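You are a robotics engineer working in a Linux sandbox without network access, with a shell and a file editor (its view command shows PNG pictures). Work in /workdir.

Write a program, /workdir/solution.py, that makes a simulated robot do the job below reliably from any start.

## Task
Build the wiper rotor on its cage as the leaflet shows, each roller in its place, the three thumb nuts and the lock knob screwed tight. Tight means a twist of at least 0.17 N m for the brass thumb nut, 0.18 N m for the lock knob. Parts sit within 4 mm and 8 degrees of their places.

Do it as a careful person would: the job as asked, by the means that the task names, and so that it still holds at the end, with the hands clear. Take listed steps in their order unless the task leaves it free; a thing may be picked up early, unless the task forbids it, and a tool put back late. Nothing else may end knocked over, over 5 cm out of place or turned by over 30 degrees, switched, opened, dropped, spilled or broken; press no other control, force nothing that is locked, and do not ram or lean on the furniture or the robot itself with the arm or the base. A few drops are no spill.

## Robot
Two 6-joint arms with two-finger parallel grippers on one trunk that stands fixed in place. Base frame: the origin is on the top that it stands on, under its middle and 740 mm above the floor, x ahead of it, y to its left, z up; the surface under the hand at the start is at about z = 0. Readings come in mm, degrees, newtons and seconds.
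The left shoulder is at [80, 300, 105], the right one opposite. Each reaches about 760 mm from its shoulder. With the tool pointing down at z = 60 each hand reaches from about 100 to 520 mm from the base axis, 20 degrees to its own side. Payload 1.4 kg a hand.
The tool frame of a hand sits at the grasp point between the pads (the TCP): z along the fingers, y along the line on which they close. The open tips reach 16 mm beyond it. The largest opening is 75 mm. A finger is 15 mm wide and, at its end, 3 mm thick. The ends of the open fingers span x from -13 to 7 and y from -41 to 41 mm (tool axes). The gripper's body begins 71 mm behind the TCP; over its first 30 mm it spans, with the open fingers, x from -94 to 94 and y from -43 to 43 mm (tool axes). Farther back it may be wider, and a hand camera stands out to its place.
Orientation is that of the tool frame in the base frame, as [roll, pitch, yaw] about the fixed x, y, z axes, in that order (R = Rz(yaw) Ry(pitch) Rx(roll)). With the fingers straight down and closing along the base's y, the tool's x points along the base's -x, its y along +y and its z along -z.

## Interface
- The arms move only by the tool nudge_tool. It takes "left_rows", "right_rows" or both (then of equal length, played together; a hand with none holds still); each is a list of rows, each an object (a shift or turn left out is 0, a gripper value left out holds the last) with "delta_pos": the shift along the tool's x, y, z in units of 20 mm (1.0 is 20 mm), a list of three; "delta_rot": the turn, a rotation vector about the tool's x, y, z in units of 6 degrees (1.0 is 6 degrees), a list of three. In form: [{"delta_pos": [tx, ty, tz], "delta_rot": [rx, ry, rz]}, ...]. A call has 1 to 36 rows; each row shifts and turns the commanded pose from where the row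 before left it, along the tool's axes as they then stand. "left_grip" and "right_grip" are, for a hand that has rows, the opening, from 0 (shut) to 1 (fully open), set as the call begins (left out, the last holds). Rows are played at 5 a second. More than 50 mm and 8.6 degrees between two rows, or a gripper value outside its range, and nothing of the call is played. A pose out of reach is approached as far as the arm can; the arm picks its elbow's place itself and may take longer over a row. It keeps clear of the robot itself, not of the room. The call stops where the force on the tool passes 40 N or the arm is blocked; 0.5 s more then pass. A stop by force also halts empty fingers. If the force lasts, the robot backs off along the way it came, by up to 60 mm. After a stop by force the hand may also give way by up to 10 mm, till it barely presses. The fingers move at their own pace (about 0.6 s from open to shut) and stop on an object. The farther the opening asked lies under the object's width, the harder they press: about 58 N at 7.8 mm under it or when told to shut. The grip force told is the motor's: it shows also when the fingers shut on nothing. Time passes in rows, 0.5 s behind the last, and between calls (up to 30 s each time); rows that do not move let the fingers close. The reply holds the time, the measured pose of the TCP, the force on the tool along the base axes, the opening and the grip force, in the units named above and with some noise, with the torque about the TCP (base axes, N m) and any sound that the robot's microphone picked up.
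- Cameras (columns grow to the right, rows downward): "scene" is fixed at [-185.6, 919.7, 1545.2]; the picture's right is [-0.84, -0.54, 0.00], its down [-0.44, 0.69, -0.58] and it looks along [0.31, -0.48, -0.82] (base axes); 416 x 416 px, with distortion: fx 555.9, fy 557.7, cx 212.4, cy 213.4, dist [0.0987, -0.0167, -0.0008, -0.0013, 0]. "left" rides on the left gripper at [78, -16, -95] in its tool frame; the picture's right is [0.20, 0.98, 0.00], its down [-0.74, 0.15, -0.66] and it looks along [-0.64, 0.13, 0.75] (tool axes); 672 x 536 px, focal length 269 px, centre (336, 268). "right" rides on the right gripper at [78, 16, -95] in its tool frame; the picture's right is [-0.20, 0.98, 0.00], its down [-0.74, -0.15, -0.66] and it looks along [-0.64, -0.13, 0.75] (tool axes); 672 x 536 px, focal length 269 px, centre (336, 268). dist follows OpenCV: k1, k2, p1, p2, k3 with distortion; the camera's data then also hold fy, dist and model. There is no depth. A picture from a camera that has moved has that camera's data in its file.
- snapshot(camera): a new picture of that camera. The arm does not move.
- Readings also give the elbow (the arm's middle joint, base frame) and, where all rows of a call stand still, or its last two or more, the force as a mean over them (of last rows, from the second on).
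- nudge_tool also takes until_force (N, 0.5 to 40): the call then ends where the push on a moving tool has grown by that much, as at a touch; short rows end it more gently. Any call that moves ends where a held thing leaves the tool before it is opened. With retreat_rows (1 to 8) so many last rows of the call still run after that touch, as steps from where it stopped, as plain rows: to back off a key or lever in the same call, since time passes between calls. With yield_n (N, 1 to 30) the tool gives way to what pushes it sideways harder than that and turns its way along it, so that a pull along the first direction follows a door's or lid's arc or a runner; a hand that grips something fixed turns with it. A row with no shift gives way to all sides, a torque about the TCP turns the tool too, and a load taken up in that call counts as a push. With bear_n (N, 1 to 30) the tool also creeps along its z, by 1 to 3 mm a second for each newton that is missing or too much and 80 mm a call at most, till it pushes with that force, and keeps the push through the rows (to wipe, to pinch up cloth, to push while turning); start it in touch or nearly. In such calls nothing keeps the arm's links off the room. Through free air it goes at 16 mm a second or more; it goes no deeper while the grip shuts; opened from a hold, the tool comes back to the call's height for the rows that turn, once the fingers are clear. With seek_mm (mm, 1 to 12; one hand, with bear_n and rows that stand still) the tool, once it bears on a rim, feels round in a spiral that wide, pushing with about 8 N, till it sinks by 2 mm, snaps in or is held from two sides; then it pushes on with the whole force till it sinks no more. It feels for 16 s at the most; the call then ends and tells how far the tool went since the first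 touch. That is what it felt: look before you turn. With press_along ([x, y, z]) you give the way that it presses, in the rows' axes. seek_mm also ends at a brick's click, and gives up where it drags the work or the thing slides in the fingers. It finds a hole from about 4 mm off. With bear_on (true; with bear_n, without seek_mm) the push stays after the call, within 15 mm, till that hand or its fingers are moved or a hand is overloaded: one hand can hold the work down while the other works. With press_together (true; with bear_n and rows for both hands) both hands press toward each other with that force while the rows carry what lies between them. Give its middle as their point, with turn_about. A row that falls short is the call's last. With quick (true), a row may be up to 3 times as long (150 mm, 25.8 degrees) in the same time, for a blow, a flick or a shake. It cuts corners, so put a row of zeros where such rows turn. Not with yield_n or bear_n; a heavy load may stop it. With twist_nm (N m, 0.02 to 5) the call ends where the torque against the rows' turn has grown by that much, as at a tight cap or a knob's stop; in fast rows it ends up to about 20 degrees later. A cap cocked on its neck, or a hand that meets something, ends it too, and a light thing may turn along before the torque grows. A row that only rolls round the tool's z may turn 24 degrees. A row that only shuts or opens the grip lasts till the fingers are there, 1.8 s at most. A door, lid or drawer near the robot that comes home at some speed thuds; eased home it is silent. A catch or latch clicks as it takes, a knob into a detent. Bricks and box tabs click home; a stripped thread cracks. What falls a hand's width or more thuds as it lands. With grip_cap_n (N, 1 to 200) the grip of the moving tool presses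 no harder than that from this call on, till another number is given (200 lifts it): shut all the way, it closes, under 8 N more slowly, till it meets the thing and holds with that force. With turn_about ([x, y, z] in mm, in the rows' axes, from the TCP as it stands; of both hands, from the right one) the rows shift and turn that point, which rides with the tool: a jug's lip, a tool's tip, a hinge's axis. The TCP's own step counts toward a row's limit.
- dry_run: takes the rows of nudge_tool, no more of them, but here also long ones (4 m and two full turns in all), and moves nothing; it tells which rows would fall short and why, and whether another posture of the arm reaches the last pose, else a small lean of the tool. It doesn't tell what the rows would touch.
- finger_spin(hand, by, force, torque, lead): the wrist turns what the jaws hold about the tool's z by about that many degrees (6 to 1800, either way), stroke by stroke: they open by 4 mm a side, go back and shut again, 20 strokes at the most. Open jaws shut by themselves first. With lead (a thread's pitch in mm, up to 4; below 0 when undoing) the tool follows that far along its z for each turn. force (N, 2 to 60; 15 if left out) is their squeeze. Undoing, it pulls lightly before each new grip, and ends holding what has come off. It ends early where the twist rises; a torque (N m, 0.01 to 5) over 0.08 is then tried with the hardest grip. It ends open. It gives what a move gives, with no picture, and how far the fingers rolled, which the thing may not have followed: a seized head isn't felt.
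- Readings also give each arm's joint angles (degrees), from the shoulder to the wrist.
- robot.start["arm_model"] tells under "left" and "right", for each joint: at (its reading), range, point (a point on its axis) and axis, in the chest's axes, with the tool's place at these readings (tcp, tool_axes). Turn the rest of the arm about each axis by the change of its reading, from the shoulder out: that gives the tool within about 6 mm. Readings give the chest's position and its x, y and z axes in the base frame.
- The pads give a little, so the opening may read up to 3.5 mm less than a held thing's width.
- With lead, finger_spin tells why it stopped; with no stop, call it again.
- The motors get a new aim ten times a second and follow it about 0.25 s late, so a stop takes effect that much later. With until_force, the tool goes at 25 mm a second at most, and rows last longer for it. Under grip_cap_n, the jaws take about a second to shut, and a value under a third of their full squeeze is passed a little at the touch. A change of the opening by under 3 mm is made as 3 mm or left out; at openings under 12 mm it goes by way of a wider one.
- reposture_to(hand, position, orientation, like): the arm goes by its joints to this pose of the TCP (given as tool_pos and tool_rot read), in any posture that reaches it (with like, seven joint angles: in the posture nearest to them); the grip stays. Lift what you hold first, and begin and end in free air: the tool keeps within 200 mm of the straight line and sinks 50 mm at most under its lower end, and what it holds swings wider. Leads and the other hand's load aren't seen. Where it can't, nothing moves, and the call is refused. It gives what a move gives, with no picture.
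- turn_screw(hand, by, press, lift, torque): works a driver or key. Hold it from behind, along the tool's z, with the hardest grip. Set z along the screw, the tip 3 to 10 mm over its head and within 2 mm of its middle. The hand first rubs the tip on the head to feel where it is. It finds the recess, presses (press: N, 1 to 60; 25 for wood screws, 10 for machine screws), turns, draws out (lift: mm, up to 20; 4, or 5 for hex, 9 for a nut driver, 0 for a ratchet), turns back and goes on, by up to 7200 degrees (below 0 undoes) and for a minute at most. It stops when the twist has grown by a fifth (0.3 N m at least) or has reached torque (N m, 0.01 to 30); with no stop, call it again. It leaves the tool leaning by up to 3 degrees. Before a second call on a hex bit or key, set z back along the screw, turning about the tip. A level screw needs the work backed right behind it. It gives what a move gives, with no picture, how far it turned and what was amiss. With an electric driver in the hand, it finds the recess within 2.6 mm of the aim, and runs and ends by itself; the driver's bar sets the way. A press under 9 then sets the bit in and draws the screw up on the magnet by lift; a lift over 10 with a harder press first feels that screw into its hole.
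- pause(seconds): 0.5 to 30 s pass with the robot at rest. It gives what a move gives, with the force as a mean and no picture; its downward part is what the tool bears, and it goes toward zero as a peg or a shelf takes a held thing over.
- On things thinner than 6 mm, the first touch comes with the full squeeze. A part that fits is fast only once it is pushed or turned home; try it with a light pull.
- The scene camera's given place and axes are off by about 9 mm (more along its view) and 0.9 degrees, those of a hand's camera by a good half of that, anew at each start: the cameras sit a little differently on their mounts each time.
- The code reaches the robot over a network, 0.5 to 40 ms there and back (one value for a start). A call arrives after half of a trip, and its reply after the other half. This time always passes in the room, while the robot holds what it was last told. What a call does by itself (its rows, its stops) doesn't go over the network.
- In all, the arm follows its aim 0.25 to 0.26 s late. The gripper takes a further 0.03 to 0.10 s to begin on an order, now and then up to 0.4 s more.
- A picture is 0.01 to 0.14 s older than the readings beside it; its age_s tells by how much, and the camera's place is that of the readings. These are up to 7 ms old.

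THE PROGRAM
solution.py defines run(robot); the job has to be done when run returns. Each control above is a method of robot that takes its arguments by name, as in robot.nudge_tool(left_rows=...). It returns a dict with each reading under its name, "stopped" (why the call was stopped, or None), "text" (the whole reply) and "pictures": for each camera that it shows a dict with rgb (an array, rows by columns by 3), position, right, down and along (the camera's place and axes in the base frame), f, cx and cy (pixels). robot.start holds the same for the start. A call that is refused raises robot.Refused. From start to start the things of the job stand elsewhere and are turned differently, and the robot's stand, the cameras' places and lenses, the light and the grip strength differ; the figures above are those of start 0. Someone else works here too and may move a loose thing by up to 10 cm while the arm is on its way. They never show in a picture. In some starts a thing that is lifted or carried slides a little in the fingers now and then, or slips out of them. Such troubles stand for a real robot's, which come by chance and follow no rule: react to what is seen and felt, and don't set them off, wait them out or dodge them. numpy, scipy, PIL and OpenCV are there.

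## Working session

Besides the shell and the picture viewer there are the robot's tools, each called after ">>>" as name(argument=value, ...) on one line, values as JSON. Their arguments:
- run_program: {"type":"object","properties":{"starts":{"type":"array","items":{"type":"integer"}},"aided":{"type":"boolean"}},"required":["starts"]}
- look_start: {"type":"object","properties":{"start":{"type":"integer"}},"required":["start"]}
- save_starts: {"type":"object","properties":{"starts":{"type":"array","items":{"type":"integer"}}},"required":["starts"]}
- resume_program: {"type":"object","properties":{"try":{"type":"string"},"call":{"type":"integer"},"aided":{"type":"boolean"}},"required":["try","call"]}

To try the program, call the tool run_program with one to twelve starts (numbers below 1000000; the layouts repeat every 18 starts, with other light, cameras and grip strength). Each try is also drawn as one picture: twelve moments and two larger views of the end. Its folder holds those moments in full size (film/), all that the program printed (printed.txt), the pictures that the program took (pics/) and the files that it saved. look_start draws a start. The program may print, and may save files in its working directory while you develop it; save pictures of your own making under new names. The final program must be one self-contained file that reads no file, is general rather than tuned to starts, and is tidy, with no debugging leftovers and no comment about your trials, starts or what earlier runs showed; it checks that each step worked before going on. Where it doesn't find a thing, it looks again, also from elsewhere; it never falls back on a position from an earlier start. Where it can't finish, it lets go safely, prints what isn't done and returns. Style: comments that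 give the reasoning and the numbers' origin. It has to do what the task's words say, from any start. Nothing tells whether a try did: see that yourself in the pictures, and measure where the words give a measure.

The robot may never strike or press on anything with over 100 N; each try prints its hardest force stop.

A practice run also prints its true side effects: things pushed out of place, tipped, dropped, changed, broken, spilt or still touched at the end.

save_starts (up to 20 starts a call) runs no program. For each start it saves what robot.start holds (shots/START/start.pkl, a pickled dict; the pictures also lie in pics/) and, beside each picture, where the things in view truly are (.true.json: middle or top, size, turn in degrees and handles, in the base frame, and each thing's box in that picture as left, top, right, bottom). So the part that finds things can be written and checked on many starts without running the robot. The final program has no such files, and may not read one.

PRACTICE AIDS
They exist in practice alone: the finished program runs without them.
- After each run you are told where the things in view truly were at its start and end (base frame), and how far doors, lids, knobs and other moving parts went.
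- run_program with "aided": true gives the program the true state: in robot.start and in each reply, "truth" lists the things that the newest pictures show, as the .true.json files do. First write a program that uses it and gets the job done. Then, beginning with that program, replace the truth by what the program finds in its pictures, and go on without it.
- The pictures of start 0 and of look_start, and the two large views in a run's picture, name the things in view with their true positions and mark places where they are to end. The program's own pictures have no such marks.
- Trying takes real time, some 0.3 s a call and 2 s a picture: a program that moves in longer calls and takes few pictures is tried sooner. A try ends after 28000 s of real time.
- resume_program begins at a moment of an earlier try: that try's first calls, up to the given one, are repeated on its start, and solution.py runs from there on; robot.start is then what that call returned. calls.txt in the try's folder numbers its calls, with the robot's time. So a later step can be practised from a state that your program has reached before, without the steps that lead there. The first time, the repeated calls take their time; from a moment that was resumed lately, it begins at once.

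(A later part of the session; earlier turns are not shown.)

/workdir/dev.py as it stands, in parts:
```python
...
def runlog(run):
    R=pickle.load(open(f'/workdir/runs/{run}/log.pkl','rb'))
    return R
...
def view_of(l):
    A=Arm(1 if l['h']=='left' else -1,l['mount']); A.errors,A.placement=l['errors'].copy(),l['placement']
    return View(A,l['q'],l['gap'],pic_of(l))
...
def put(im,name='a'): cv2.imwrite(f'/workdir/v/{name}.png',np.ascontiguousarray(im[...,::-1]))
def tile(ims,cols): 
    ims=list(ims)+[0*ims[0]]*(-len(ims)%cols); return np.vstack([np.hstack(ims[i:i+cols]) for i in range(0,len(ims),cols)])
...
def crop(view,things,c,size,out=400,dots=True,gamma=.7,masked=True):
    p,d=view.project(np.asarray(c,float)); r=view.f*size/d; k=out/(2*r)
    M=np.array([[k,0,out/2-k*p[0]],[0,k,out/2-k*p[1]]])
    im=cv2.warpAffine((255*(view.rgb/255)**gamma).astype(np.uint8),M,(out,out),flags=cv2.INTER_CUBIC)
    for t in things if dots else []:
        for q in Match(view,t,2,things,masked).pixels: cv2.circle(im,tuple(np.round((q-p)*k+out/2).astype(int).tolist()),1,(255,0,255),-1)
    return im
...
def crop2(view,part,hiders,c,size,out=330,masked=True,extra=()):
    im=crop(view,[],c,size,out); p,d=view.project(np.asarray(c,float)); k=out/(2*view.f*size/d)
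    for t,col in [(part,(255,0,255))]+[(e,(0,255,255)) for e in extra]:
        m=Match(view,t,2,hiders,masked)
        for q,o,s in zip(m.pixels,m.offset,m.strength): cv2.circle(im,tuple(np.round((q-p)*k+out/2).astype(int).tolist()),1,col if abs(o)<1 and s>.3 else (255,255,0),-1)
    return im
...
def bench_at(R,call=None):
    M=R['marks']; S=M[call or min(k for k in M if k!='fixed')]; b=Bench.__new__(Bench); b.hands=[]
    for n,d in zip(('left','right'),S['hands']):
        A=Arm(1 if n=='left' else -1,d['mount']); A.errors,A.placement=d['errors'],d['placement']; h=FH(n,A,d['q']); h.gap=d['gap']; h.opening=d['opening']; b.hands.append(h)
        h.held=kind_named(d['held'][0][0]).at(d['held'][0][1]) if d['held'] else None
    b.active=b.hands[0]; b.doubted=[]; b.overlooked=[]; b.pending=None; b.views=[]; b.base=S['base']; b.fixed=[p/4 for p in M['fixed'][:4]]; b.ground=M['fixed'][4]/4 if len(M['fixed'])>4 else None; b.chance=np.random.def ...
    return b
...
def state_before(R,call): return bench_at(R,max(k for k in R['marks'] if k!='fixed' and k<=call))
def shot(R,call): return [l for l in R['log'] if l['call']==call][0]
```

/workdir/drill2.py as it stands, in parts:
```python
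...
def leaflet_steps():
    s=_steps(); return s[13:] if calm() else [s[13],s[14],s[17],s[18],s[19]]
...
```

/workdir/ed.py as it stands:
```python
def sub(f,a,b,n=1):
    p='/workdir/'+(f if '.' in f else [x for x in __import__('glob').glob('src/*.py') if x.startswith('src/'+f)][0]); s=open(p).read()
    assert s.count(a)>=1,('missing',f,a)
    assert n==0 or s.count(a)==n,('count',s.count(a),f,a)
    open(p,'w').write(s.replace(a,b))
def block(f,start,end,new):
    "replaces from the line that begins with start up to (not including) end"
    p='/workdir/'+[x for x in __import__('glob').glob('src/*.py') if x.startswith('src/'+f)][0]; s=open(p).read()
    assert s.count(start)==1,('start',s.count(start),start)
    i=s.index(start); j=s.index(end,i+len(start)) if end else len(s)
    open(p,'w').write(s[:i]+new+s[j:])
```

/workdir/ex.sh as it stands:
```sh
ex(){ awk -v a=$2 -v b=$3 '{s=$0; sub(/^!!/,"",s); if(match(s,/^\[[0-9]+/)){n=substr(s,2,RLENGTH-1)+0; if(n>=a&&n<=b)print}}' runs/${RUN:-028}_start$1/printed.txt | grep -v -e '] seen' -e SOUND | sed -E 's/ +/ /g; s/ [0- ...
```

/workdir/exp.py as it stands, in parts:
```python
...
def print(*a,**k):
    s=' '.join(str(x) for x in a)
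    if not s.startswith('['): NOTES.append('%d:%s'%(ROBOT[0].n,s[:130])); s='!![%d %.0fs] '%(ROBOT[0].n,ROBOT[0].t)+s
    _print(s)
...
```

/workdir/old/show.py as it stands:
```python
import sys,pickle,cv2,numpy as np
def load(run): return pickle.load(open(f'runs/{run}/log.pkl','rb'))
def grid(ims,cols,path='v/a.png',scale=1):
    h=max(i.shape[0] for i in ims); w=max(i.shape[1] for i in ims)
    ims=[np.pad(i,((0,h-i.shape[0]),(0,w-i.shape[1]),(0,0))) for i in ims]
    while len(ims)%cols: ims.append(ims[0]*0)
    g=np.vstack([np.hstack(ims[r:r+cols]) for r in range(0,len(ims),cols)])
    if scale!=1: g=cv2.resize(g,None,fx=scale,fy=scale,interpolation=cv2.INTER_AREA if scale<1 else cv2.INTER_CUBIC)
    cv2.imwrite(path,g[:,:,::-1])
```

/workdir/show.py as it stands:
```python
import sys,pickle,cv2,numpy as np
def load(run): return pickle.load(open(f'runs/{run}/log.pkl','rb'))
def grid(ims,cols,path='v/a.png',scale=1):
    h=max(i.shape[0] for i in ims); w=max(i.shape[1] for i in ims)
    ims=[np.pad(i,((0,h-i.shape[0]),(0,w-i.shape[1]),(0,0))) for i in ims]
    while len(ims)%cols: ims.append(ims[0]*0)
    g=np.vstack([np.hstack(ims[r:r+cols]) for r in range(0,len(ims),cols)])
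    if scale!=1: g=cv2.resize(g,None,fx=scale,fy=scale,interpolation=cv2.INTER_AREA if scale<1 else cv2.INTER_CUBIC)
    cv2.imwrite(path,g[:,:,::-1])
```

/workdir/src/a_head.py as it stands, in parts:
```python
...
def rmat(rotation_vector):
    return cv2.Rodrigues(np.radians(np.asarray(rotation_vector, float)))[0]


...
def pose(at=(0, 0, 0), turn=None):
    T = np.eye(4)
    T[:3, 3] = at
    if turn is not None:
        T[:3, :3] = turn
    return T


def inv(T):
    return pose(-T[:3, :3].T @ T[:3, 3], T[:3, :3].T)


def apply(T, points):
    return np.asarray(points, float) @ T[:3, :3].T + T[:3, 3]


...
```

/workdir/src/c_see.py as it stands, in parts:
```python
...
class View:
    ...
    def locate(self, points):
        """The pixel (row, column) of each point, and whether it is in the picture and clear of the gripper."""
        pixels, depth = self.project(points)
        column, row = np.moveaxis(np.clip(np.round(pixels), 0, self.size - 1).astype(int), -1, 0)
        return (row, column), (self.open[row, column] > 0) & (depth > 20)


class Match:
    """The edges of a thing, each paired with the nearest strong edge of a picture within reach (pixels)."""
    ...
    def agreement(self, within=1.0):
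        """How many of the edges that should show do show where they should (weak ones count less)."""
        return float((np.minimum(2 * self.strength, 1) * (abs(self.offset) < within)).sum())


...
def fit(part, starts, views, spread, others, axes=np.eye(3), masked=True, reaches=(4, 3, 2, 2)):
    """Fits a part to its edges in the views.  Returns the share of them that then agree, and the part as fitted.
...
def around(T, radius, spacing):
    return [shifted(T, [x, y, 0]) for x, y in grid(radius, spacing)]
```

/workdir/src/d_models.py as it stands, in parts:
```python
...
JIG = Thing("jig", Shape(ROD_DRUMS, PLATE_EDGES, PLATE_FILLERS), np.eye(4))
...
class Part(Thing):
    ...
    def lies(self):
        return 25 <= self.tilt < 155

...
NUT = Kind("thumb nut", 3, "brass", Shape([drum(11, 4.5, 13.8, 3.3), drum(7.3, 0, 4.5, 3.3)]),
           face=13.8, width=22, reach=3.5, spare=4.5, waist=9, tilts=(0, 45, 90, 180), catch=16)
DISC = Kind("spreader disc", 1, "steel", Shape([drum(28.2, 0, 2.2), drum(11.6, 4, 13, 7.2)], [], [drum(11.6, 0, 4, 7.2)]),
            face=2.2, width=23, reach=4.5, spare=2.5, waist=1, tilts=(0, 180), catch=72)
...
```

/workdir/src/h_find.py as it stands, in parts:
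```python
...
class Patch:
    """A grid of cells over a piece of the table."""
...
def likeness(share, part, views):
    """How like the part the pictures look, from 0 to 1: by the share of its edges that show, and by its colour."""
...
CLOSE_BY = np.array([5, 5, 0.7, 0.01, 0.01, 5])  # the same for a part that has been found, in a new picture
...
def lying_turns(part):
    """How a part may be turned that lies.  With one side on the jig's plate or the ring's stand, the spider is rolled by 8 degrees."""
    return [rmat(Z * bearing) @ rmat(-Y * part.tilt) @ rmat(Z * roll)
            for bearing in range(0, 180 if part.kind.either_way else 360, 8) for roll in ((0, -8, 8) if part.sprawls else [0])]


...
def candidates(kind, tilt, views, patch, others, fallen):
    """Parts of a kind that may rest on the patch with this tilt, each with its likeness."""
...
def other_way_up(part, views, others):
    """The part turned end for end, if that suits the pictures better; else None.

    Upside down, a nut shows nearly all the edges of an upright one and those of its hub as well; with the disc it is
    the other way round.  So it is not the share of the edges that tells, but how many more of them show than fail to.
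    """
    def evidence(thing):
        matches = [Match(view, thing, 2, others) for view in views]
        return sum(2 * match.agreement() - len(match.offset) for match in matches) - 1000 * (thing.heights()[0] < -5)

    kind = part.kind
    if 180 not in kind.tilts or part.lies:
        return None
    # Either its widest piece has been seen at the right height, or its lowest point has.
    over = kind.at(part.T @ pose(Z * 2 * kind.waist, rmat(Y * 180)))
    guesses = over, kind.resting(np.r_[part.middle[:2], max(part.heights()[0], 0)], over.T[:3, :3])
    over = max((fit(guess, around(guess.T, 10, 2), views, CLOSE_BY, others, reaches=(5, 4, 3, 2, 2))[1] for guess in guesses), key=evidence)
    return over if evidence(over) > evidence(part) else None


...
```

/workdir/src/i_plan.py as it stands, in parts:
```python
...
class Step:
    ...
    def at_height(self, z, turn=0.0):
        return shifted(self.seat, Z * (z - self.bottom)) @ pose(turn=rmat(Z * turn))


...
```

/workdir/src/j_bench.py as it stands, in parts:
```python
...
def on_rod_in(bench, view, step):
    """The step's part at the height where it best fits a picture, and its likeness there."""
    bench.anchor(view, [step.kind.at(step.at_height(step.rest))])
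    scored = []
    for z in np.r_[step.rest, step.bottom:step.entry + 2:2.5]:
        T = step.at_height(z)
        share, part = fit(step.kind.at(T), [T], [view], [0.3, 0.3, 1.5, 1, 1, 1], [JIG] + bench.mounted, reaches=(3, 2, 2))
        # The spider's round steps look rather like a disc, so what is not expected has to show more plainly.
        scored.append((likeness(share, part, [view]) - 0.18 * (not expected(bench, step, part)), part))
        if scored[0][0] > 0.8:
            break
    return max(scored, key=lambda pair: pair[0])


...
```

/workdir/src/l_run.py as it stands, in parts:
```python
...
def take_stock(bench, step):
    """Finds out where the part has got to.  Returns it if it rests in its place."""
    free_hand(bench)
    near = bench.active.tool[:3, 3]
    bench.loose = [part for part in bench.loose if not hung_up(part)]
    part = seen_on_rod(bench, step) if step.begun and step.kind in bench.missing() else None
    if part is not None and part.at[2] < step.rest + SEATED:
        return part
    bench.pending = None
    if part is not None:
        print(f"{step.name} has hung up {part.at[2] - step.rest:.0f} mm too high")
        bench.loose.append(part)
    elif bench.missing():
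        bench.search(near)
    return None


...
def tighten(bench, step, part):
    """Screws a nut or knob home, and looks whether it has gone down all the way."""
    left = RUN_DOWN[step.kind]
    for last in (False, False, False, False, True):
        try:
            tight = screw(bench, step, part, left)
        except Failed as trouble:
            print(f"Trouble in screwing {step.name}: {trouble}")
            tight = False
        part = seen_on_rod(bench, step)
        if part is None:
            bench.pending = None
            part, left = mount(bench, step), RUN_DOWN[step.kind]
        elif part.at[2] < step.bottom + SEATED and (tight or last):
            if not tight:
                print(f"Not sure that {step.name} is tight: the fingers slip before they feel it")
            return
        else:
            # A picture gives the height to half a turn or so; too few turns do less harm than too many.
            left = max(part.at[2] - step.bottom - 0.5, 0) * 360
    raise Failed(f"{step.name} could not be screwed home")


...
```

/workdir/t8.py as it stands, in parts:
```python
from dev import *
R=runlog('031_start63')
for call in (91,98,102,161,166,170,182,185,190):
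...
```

```bash
cd /workdir && cat > t9.py <<'E'
from dev import *
R=runlog('031_start63')
b=state_before(R,471)
V=[view_of(l) for l in R['log'] if 465<l['call']<=473]
at=apply(b.base,[350,-462,0])
P=Patch(at-90,at+90)
s,p=max(candidates(NUT,90,V[:2],P,[JIG],True),key=lambda x:x[0])
def evidence(thing,views):
    matches = [Match(view, thing, 2, [JIG]) for view in views]
    return [round(2 * match.agreement() - len(match.offset),1) for match in matches]
ims=[]
for views in (V[:2],V[2:],V):
    over = NUT.at(p.T @ pose(Z * 2 * NUT.waist, rmat(Y * 180)))
    sh,q=fit(p, around(p.T, 10, 2), views, CLOSE_BY, [JIG], reaches=(5, 4, 3, 2, 2))
    so,over=fit(over, around(over.T, 10, 2), views, CLOSE_BY, [JIG], reaches=(5, 4, 3, 2, 2))
    print(round(sh,2),evidence(q,views),round(so,2),evidence(over,views),over.T[:3,2],apply(inv(b.base),over.middle))
for t in (q,over): ims+=[crop2(v,t,[JIG],p.middle,24,300) for v in V]
print([t for t in shot(R,473)['truth'] if 'nut' in t['name']])
put(tile(ims,3))
E
OMP_NUM_THREADS=1 python3 t9.py
```

```text
0.72 [23.3, 27.0] 0.85 [46.8, 41.3] [-0.26 -0.97 -0.  ] [ 351.03 -458.35   11.95]
0.65 [22.2] 0.9 [42.6] [-0.26 -0.97 -0.  ] [ 351.28 -457.87   12.27]
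0.68 [25.3, 28.0, 24.6] 0.86 [45.2, 50.8, 35.9] [-0.25 -0.97 -0.  ] [ 351.41 -458.12   11.78]
[{'name': 'brass thumb nut', 'centre': [355.0, -35.0, 169.0], 'size': [22.0, 22.0, 14.0], 'yaw': 140.0, 'tilt': 0, 'foot_top_z': [162.0, 176.0]}, {'name': 'brass thumb nut', 'centre': [336.0, -462.0, 11.0], 'size': [22.0, 22.0, 14.0], 'yaw': 165.0, 'tilt': 90, 'foot_top_z': [-3.0, 25.0]}]
```

```bash
cd /workdir && python3 - <<'E'
from ed import *
sub('h','''    if 180 not in kind.tilts or part.lies:
        return None
''','''    # A nut that rests aslant on its hub and its rim could not rest like that the other way round.
    if 180 not in kind.tilts or 25 < part.tilt < 70:
        return None
''')
sub('j','''    for z in np.r_[step.rest, step.bottom:step.entry + 2:2.5]:
        T = step.at_height(z)
        share''','''    poses = [step.at_height(z) for z in np.r_[step.rest, step.bottom:step.entry + 2:2.5]]
    if step.kind in (NUT, DISC):
        # These two also go on upside down; a nut then slips down over the thread.
        poses.append(step.seat @ pose(Z * step.kind.height, rmat(Y * 180)))
    for T in poses:
        share''')
sub('l','''        if part is None:
            bench.pending = None
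            part, left''','''        if part is None or not part.upright:
            bench.pending = None
            part, left''')
sub('l','''        print(f"{step.name} has hung up {part.at[2] - step.rest:.0f} mm too high")
''','''        print(f"{step.name} " + (f"has hung up {part.at[2] - step.rest:.0f} mm too high" if part.upright else "is upside down"))
''')
E
cat > t10.py <<'E'
from dev import *
import dev,re
def test(run,only=None):
    R=runlog(run); steps={s.name:s for s in leaflet_steps()}
    calls=[int(m[1]) for x in open(f'runs/{run}/printed.txt') for m in [re.match(r'\[(\d+) \S+\] seen',x)] if m]
    out=[]
    for call in calls:
        k=max(k for k in R['marks'] if k!='fixed' and k<call); step=steps.get(R['marks'][k]['name'])
        if step is None or step.kind not in (NUT,DISC) or (only and not only[0]<=call<=only[1]): continue
        b=bench_at(R,k); b.pending=step.kind.at(step.at_height(step.rest)); v=view_of(shot(R,call))
        s,p=on_rod_in(b,v,step)
        T=step.seat @ pose(Z * step.kind.height, rmat(Y * 180))
        sh,q=fit(step.kind.at(T), [T], [v], [0.3, 0.3, 1.5, 1, 1, 1], [JIG] + b.mounted, reaches=(3, 2, 2))
        out.append(f'{step.kind.name[0]}{s:.2f}{"U" if p.tilt>90 else ""}/{likeness(sh,q,[v]):.2f}')
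    print(run,*out,flush=True)
test('031_start63',(480,700))
for s in range(62,70): test(f'029_start{s}')
E
OMP_NUM_THREADS=1 python3 t10.py
```

```text
031_start63 t0.63U/0.81 t0.68U/0.86 t0.66U/0.84 t0.69U/0.87 t0.64U/0.82 t0.63U/0.81 t0.67U/0.85
029_start62 t0.92/0.39 t0.91/0.54 t0.89/0.45 t0.88/0.41 t0.89/0.55 t0.92/0.60 s0.32/0.24 s0.26/0.20 s0.18/0.07 s0.19/0.14 s0.85/0.19
029_start63 t0.90/0.45 t0.96/0.52 t0.96/0.54 t0.96/0.54 t0.89/0.56 t0.92/0.60 s0.91/0.13
029_start64 t0.84/0.36 t0.73/0.40 t0.85/0.36 t0.89/0.33 t0.85/0.37 t0.90/0.36 s0.78/0.19
029_start65 t0.79/0.42 t0.82/0.43 t0.88/0.33 t0.93/0.45 t0.94/0.45 t0.96/0.43 s0.90/0.08
029_start66 t0.91/0.50 t0.85/0.46 t0.87/0.39 t0.96/0.56 t0.92/0.51 t0.92/0.43 s0.90/0.11
029_start67 t0.84/0.58 t0.86/0.46 t0.89/0.45 t0.89/0.56 t0.93/0.49 t0.97/0.45 s0.85/0.16
029_start68 t0.83/0.37 t0.90/0.41 t0.87/0.43 t0.82/0.42 t0.90/0.40 t0.91/0.52 s0.90/0.20
029_start69 t0.54/0.24 t0.91/0.28 t0.49/0.32 t0.95/0.39 t0.86/0.33 t0.92/0.53 t0.90/0.39 t0.94/0.51 s0.88/0.10
```

```bash
cd /workdir; . ./ex.sh; export RUN=031; grep -v -e twists -e '] lower' -e '] seen' runs/031_start73/printed.txt | sed -E 's/ +/ /g' | cut -c1-170 | head -60
```

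```text
[66 174s] MARK the drive spider on the rods
[66 174s] way right 2.61 30.0 0.0 [ 264.37 -293.26 0.78] None
[68 199s] pick fit drive spider 0.73 0.73 [ 0.64 -0.02 1.16 -0.41 0.03 0.12]
[71 206s] shut 17.1 [ 0.55 -0.42 0.45] [ 0.36 -0.04 0.29] None
!![74 212s] SOUND thud
!![75 214s] Trouble with the drive spider on the rods: TEST DROP at [ 328. -198. 198.]
[91 278s] found drive spider 0.8 0.0 [ 306.81 -244.72 20.23]
[91 278s] way right 3.99 30.0 0.0 [ 306.81 -244.72 0.23] None
[93 293s] pick fit drive spider 0.72 0.72 [ 0.47 0.2 1.38 -0.13 0.07 -0.28]
[96 300s] shut 17.1 [ 1.06 -0.16 -0.06] [0.48 0.37 1.24] None
!![100 308s] Trouble with the drive spider on the rods: TEST DROP at [ 346. -180. 203.]
[114 367s] found drive spider 0.67 10.95 [ 336.91 -196.67 25.79]
[114 367s] way right 4.11 38.41 10.95 [ 340.42 -198.12 6.15] None
[116 380s] pick fit drive spider 0.72 0.7 [ 1.91 0.08 0.35 0.07 -2.22 0.64]
[119 387s] shut 17.1 [ 0.52 -0.08 2.74] [-0.21 0.39 1.29] None
!![122 394s] SOUND thud
!![123 396s] Trouble with the drive spider on the rods: TEST DROP at [349. -36. 233.]
!![168 635s] Trouble with the drive spider on the rods: not to be found: drive spider
!![168 635s] Trouble with the drive spider on the rods: none is known to be on the table
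--------------------------------------------------------------------------------------------------------------------------------------------------------------------------
74:SOUND thud
75:Trouble with the drive spider on the rods: TEST DROP at [ 328. -198. 198.]
100:Trouble with the drive spider on the rods: TEST DROP at [ 346. -180. 203.]
122:SOUND thud
123:Trouble with the drive spider on the rods: TEST DROP at [349. -36. 233.]
168:Trouble with the drive spider on the rods: not to be found: drive spider
168:Trouble with the drive spider on the rods: none is known to be on the table
t 980 wall 1932 cpu 652
Traceback (most recent call last):
 File "solution.py", line 2570, in search
 try: _search(self,near)
 ~~~~~~~^^^^^^^^^^^
 File "solution.py", line 1871, in search
 raise Lost("not to be found: " + ", ".join(kind.name for kind in self.missing()))
<run_path>.Lost: not to be found: drive spider

During handling of the above exception, another exception occurred:

Traceback (most recent call last):
 File "solution.py", line 2540, in run
 try: job(Timed(robot))
 ~~~^^^^^^^^^^^^^^
 File "solution.py", line 2466, in run
 part = mount(bench, step)
 File "solution.py", line 2424, in mount
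 part = None if action is bring and (bench.active.held or bench.pending) else action(bench, step)
 ~~~~~~^^^^^^^^^^^^^
 File "solution.py", line 2414, in take_stock
 bench.search(near)
 ~~~~~~~~~~~~^^^^^^
 File "solution.py", line 2573, in search
 if SEARCHES[0]>1: raise RuntimeError('lost twice')
 ^^^^^^^^^^^^^^^^^^^^^^^^^^^^^^^^
RuntimeError: lost twice
```

```bash
cd /workdir && cat > t11.py <<'E'
from dev import *
R=runlog('031_start73')
b=state_before(R,123)
L=[l for l in R['log'] if 123<l['call']<=168]
tr={(tuple(t['centre']),t['tilt'],t['yaw'],tuple(t['foot_top_z'])) for l in L for t in l['truth'] or [] if 'spider' in t['name']}
print(tr,len(L))
at=apply(b.base,list(tr)[0][0]); print(at)
V=[view_of(l) for l in L]
V=sorted([v for v in V if v.locate(at)[1]],key=lambda v:np.linalg.norm(v.eye-at))[:6]
put(tile([crop(v,[],at,80,400) for v in V],3))
E
OMP_NUM_THREADS=1 python3 t11.py
```

```text
{((278.0, -81.0, 33.0), 76, 67.0, (-32.0, 98.0))} 21
[ -92.99 -108.31   33.  ]
```

View /workdir/v/a.png

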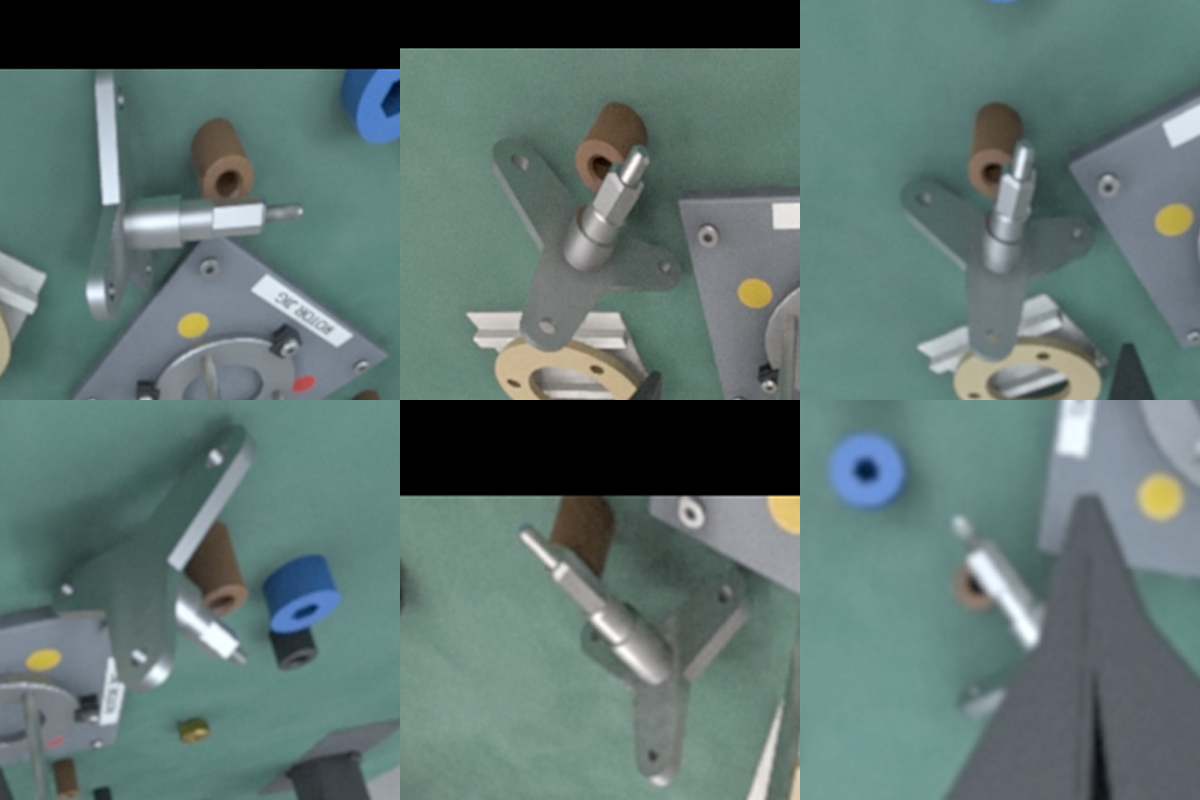

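```bash
cd /workdir && cp -r src old/src_031 && python3 - <<'E'
from ed import *
block('h','def lying_turns(part):','def poses_by_edges','''def lying_turns(part):
    """How a part may be turned that lies.

    With one side on the jig's plate or the ring's stand, the spider is rolled by 8 degrees; with its shaft on
    one of those or on a small part, it is lifted by about 13.
    """
    props = ((0, 0), (0, -8), (0, 8), (13, 0)) if part.sprawls else [(0, 0)]
    return [rmat(Z * bearing) @ rmat(Y * (lift - part.tilt)) @ rmat(Z * roll)
            for bearing in range(0, 180 if part.kind.either_way else 360, 8) for lift, roll in props]


''')
E
export OMP_NUM_THREADS=1; (timeout 500 python3 rep.py 0 1 spider > v/rep_sp.txt 2>&1 &) ; (timeout 550 python3 rep.py 0 1 nut knob > v/rep_nut.txt 2>&1 &) ; cat src/a_head.py src/b_arm.py; sed -n 1,95p src/c_see.py
```

```text
"""Builds the wiper rotor on its cage.

All lengths are in mm and all angles in degrees.  The "world" frame is that of
the jig: its origin lies on the table under the middle of the cage, x points to
the green dot and z up.  Poses are 4 x 4 matrices.
"""
import functools
import itertools
import math
import re

import cv2
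import numpy as np
from scipy import ndimage
from scipy.spatial import ConvexHull, cKDTree


class Failed(Exception):
    """A step did not work; the text says which."""


class Blocked(Failed):
    """A move was given up before it began."""


class Lost(Failed):
    """A search of the whole table was in vain."""


# ---------------------------------------------------------------- geometry

X, Y, Z = np.eye(3)


def unit(v):
    return v / (np.linalg.norm(v, axis=-1, keepdims=True) + 1e-12)


def rmat(rotation_vector):
    return cv2.Rodrigues(np.radians(np.asarray(rotation_vector, float)))[0]


def rvec(matrix):
    return np.degrees(cv2.Rodrigues(np.ascontiguousarray(matrix[:3, :3]))[0].ravel())


def pose(at=(0, 0, 0), turn=None):
    T = np.eye(4)
    T[:3, 3] = at
    if turn is not None:
        T[:3, :3] = turn
    return T


def inv(T):
    return pose(-T[:3, :3].T @ T[:3, 3], T[:3, :3].T)


def apply(T, points):
    return np.asarray(points, float) @ T[:3, :3].T + T[:3, 3]


def shifted(T, by):
    return pose(T[:3, 3] + by, T[:3, :3])


def twisted(T, twist, about=None):
    """T turned by twist[3:] about a point (its own origin if none is given), then shifted by twist[:3]."""
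    about = T[:3, 3] if about is None else about
    R = rmat(twist[3:])
    return pose(about + R @ (T[:3, 3] - about) + twist[:3], R @ T[:3, :3])


def between(A, B):
    """The twist that takes pose A to pose B."""
    return np.r_[B[:3, 3] - A[:3, 3], rvec(B[:3, :3] @ A[:3, :3].T)]


def angle(a, b):
    return math.degrees(math.acos(np.clip(unit(a) @ unit(b), -1, 1)))


def from_line(points, a, b):
    """How far each point is from the straight piece between a and b."""
    share = np.clip((points - a) @ (b - a) / ((b - a) @ (b - a)), 0, 1)
    return np.linalg.norm(points - a - share[:, None] * (b - a), axis=1)


def heading(v):
    return math.degrees(math.atan2(v[1], v[0]))


def wrap(a, period=360):
    return (a + period / 2) % period - period / 2


def polar(radius, bearing, z=0.0):
    return np.array([radius * math.cos(math.radians(bearing)), radius * math.sin(math.radians(bearing)), z])


def tool_turn(bearing, pitch, roll=0.0):
    """Fingers down, then leant by pitch so that they point toward the bearing; the camera hangs behind."""
    return rmat(Z * bearing) @ rmat(-Y * pitch) @ rmat(Z * roll) @ np.diag([-1.0, 1.0, -1.0])


# ---------------------------------------------------------------- the arms

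# Joint ranges and link lengths are those of robot.start["arm_model"].  Of its seven readings the
# third is a dummy that stays at 0; it is left out here.
LOW = np.array([-148.0, -88, 2, -88, 2, -118])
HIGH = np.array([173.0, 118, 175, 88, 178, 118])
UPPER_ARM, FOREARM, WRIST = 264.0, np.array([245.0, 0, 60]), 74.0
HAND = np.array([166.3, 0, -44])  # wrist centre to TCP, along and across the last axis
TO_TOOL = rmat(Y * 90)
PARKED = np.array([-60.0, -5, 80, 85, 90, 0])  # swung outward, with the hand well above the table

# Where an arm truly is differs from its readings by: the place of its foot (6 numbers), a zero
# error of each joint (6), a sag of each joint under gravity (6, degrees per N m) and the place
# of its camera on the hand (6).  These are fitted to pictures, from the following means and spreads.
FOOT, ZERO, SAG, MOUNT = slice(0, 6), slice(6, 12), slice(12, 18), slice(18, 24)
ERROR_MEAN = np.r_[np.zeros(12), 0, 0.03, 0.06, 0.4, 1.0, 0.5, np.zeros(6)]
ERROR_SPREAD = np.array([60, 60, 8, 0.7, 0.7, 4, 0.01, 2.5, 2.5, 2.5, 2.5, 2.5,
                         0.01, 0.02, 0.03, 0.1, 0.3, 0.5, 4, 4, 4, 0.5, 0.5, 0.5])


class Arm:
    """The geometry of one arm: as the robot reckons it (base frame) and as it truly is (world frame)."""

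    def __init__(self, side, mount):
        self.side = side  # 1 left, -1 right
        self.shoulder = np.array([60, 300.0 * side, 105])
        self.told_mount = mount
        self.errors = ERROR_MEAN.copy()
        self.placement = np.eye(4)  # base frame to world, roughly; the FOOT errors refine it
        self.parked = self.chain(PARKED)[0]

    def chain(self, q):
        """The joints' places, their axes and the tool's pose, in the base frame."""
        s = self.side
        R1 = rmat(Z * -s * q[0])
        R2 = R1 @ rmat(Y * q[1])
        R3 = R1 @ rmat(Y * (q[1] + q[2] - 90))
        R4 = R1 @ rmat(Y * (q[1] + q[2] + q[3] - 90))
        R5 = R4 @ rmat(Z * s * (q[4] - 90))
        R6 = R5 @ rmat(X * -s * q[5])
        places = np.cumsum([self.shoulder, 20 * R1[:, 0], UPPER_ARM * R2[:, 2], R3 @ FOREARM,
                            WRIST * R4[:, 0], np.zeros(3)], axis=0)
        axes = np.array([-s * Z, R1[:, 1], R1[:, 1], R1[:, 1], s * R4[:, 2], -s * R5[:, 0]])
        return places, axes, pose(places[5] + R6 @ HAND, R6 @ TO_TOOL)

    def read_pose(self, q):
        return self.chain(q)[2]

    def read_joints(self, T):
        """The joint angles for a tool pose in the base frame (elbow up), or None where it is too far."""
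        R6 = T[:3, :3] @ TO_TOOL.T
        w = T[:3, 3] - R6 @ HAND - self.shoulder
        swing = heading(w)
        M = rmat(Z * -swing) @ R6
        dip = math.atan2(-M[2, 0], M[0, 0])
        out = math.hypot(w[0], w[1]) - 20 - WRIST * math.cos(dip)
        up = w[2] + WRIST * math.sin(dip)
        a, b, c = UPPER_ARM, np.linalg.norm(FOREARM), math.hypot(out, up)
        if not abs(a - b) < c < a + b:
            return None
        q2 = 90 - math.degrees(math.atan2(up, out) + math.acos((a * a + c * c - b * b) / (2 * a * c)))
        q3 = 180 - math.degrees(math.acos((a * a + b * b - c * c) / (2 * a * b)) - math.atan2(FOREARM[2], FOREARM[0]))
        s = self.side
        return np.array([-s * swing, q2, q3, math.degrees(dip) - q2 - q3 + 90,
                         90 + s * math.degrees(math.asin(np.clip(M[1, 0], -1, 1))),
                         -s * math.degrees(math.atan2(-M[1, 2], M[1, 1]))])

    def gravity(self, q):
        """The torque of gravity on each joint, N m.  The masses are rough; the SAG numbers scale them."""
        p, axes, T = self.chain(q)
        middles = np.array([(p[1] + p[2]) / 2, (p[2] + p[3]) / 2, (p[3] + p[4]) / 2, p[4], apply(T, [-40, 0, -90])])
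        weights = 9.81e-3 * np.array([1.2, 1.0, 0.45, 0.4, 0.7])
        levers = np.array([weights[first:] @ (middles[first:] - p[j]) for j, first in enumerate((0, 0, 1, 2, 3, 4))])
        return axes[:, 1] * levers[:, 0] - axes[:, 0] * levers[:, 1]

    def foot(self, errors=None):
        e = self.errors if errors is None else errors
        return twisted(self.placement, e[FOOT], apply(self.placement, self.shoulder))

    def true_joints(self, q, errors=None):
        e = self.errors if errors is None else errors
        return q + e[ZERO] + e[SAG] * self.gravity(q)

    def tool(self, q, errors=None):
        """Where the tool truly is, in the world, when the joints read q."""
        return self.foot(errors) @ self.read_pose(self.true_joints(q, errors))

    def mount(self, errors=None):
        return twisted(self.told_mount, (self.errors if errors is None else errors)[MOUNT])

    def camera(self, q, errors=None):
        return self.tool(q, errors) @ self.mount(errors)

    def solve(self, T, margin=2.0):
        """The readings at which the tool truly has the world pose T; None if that is too near a limit."""
        wanted = self.read_joints(inv(self.foot()) @ T)
        if wanted is None:
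            return None
        q = wanted - self.errors[ZERO]
        for _ in range(2):
            q = q + wanted - self.true_joints(q)
        # Below 32 degrees the elbow is so straight that small steps of the tool need large ones of it.
        return q if room(q) >= margin and q[2] > 32 else None


def room(q):
    """How far the joints are from their nearest limit."""
    return min((q - LOW).min(), (HIGH - q).min())


# ---------------------------------------------------------------- shapes and their edges in pictures


def circle(radius, z, at=(0, 0), count=None):
    """Points on a level circle, each with its tangent (rows of six numbers)."""
    count = count or int(np.clip(radius * 2, 8, 48))
    a = (np.arange(count) + 0.5) * 2 * np.pi / count
    return np.c_[at[0] + radius * np.cos(a), at[1] + radius * np.sin(a), np.full(count, z), -np.sin(a), np.cos(a), 0 * a]


def segment(a, b, count):
    a, b = np.asarray(a, float), np.asarray(b, float)
    t = (np.arange(count)[:, None] + 1) / (count + 1)
    return np.c_[a + t * (b - a), np.tile(unit(b - a), (count, 1))]


def polygon(corners, z, spacing):
    corners = np.c_[corners, np.full(len(corners), z)]
    return np.vstack([segment(a, b, max(2, int(np.linalg.norm(b - a) / spacing)))
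                      for a, b in zip(corners, np.roll(corners, -1, axis=0))])


def drum(radius, bottom, top, bore=0.0, at=(0, 0)):
    return [at[0], at[1], radius, bottom, top, bore]


class Shape:
    """A body made of upright cylinders ("drums"), with further edges and cylinders that only hide things."""

    def __init__(self, drums=(), edges=(), fillers=()):
        self.drums = np.reshape(drums, (-1, 6)).astype(float)
        self.solids = np.reshape(list(drums) + list(fillers), (-1, 6)).astype(float)
        edges = list(edges)
        for x, y, radius, bottom, top, bore in self.drums:
            edges += [circle(r, z, (x, y)) for r in (radius, bore) if r for z in (bottom, top)]
        self.edges = np.vstack(edges)

    def outline(self, eye):
        """The fixed edges and the two flanks of each drum as seen from the eye (own frame)."""
        rows = [self.edges]
        for x, y, radius, bottom, top, _ in self.drums:
            away = math.hypot(eye[0] - x, eye[1] - y)
            if away > radius and top - bottom > 5:
                facing, half = heading(eye - [x, y, 0]), math.degrees(math.acos(radius / away))
                for bearing in (facing - half, facing + half):
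                    foot = polar(radius, bearing) + [x, y, 0]
                    rows.append(segment(foot + Z * bottom, foot + Z * top, int(np.clip((top - bottom) / 3, 3, 16))))
        return np.vstack(rows)

    def hides(self, points, eye):
        """Whether the body lies between each point and the eye.  It is shrunk a little, to spare its own edges."""
        x, y, radius, bottom, top, bore = self.solids.T
        ray = (eye - points)[:, :, None] + 1e-9
        ox, oy = points[:, 0:1] - x, points[:, 1:2] - y
        a = ray[:, 0] ** 2 + ray[:, 1] ** 2
        b = ox * ray[:, 0] + oy * ray[:, 1]
        c = ox ** 2 + oy ** 2
        root = np.sqrt(np.maximum(b * b - a * (c - (radius - 0.3) ** 2), 0))
        low, high = (bottom + 0.3 - points[:, 2:3]) / ray[:, 2], (top - 0.3 - points[:, 2:3]) / ray[:, 2]
        enter = np.maximum(np.maximum((-b - root) / a, np.minimum(low, high)), 0)
        leave = np.minimum(np.minimum((-b + root) / a, np.maximum(low, high)), 1)
        through_bore = np.maximum((a * enter + 2 * b) * enter, (a * leave + 2 * b) * leave) + c < (bore + 0.3) ** 2
        return ((leave > enter) & ~(through_bore & (bore > 0))).any(axis=1)


class Thing:
    def __init__(self, kind, shape, T):
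        self.kind, self.shape, self.T = kind, shape, T

    @property
    def at(self):
        return self.T[:3, 3]

    def ball(self):
        """The middle and the radius of a ball that holds all of it."""
        solids = self.shape.solids
        middle = (solids[:, 3].min() + solids[:, 4].max()) / 2
        return apply(self.T, Z * middle), math.hypot((np.hypot(*solids[:, :2].T) + solids[:, 2]).max(), solids[:, 4].max() - middle)

    def hides(self, points, eye):
        back = inv(self.T)
        return self.shape.hides(apply(back, points), apply(back, eye))


# The mat covers most of each picture.  Each picture is scaled so that the mat takes this colour, which
# takes out the camera's gain and colour cast.
MAT_COLOUR = np.array([83, 118, 100], np.float32)
# The ranges of redness, blueness and lightness (see View) that each material showed under many lights.
COLOURS = {"mat": [(-0.48, -0.22), (-0.28, -0.04), (-0.9, 0.5)],
           "white": [(-0.14, 0.1), (-0.17, 0.1), (0.05, 9)],
           "steel": [(-0.14, 0.1), (-0.14, 0.1), (-0.45, 9)],
           "black": [(-0.2, 0.1), (-0.13, 0.1), (-9, 0.1)],
           "brown": [(0.1, 0.55), (-0.5, -0.1), (-9, 0.15)],
           "tan": [(0.02, 0.22), (-0.42, -0.14), (-0.1, 9)],
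           "brass": [(-0.3, 0.4), (-9, -0.42), (-9, 9)],
```

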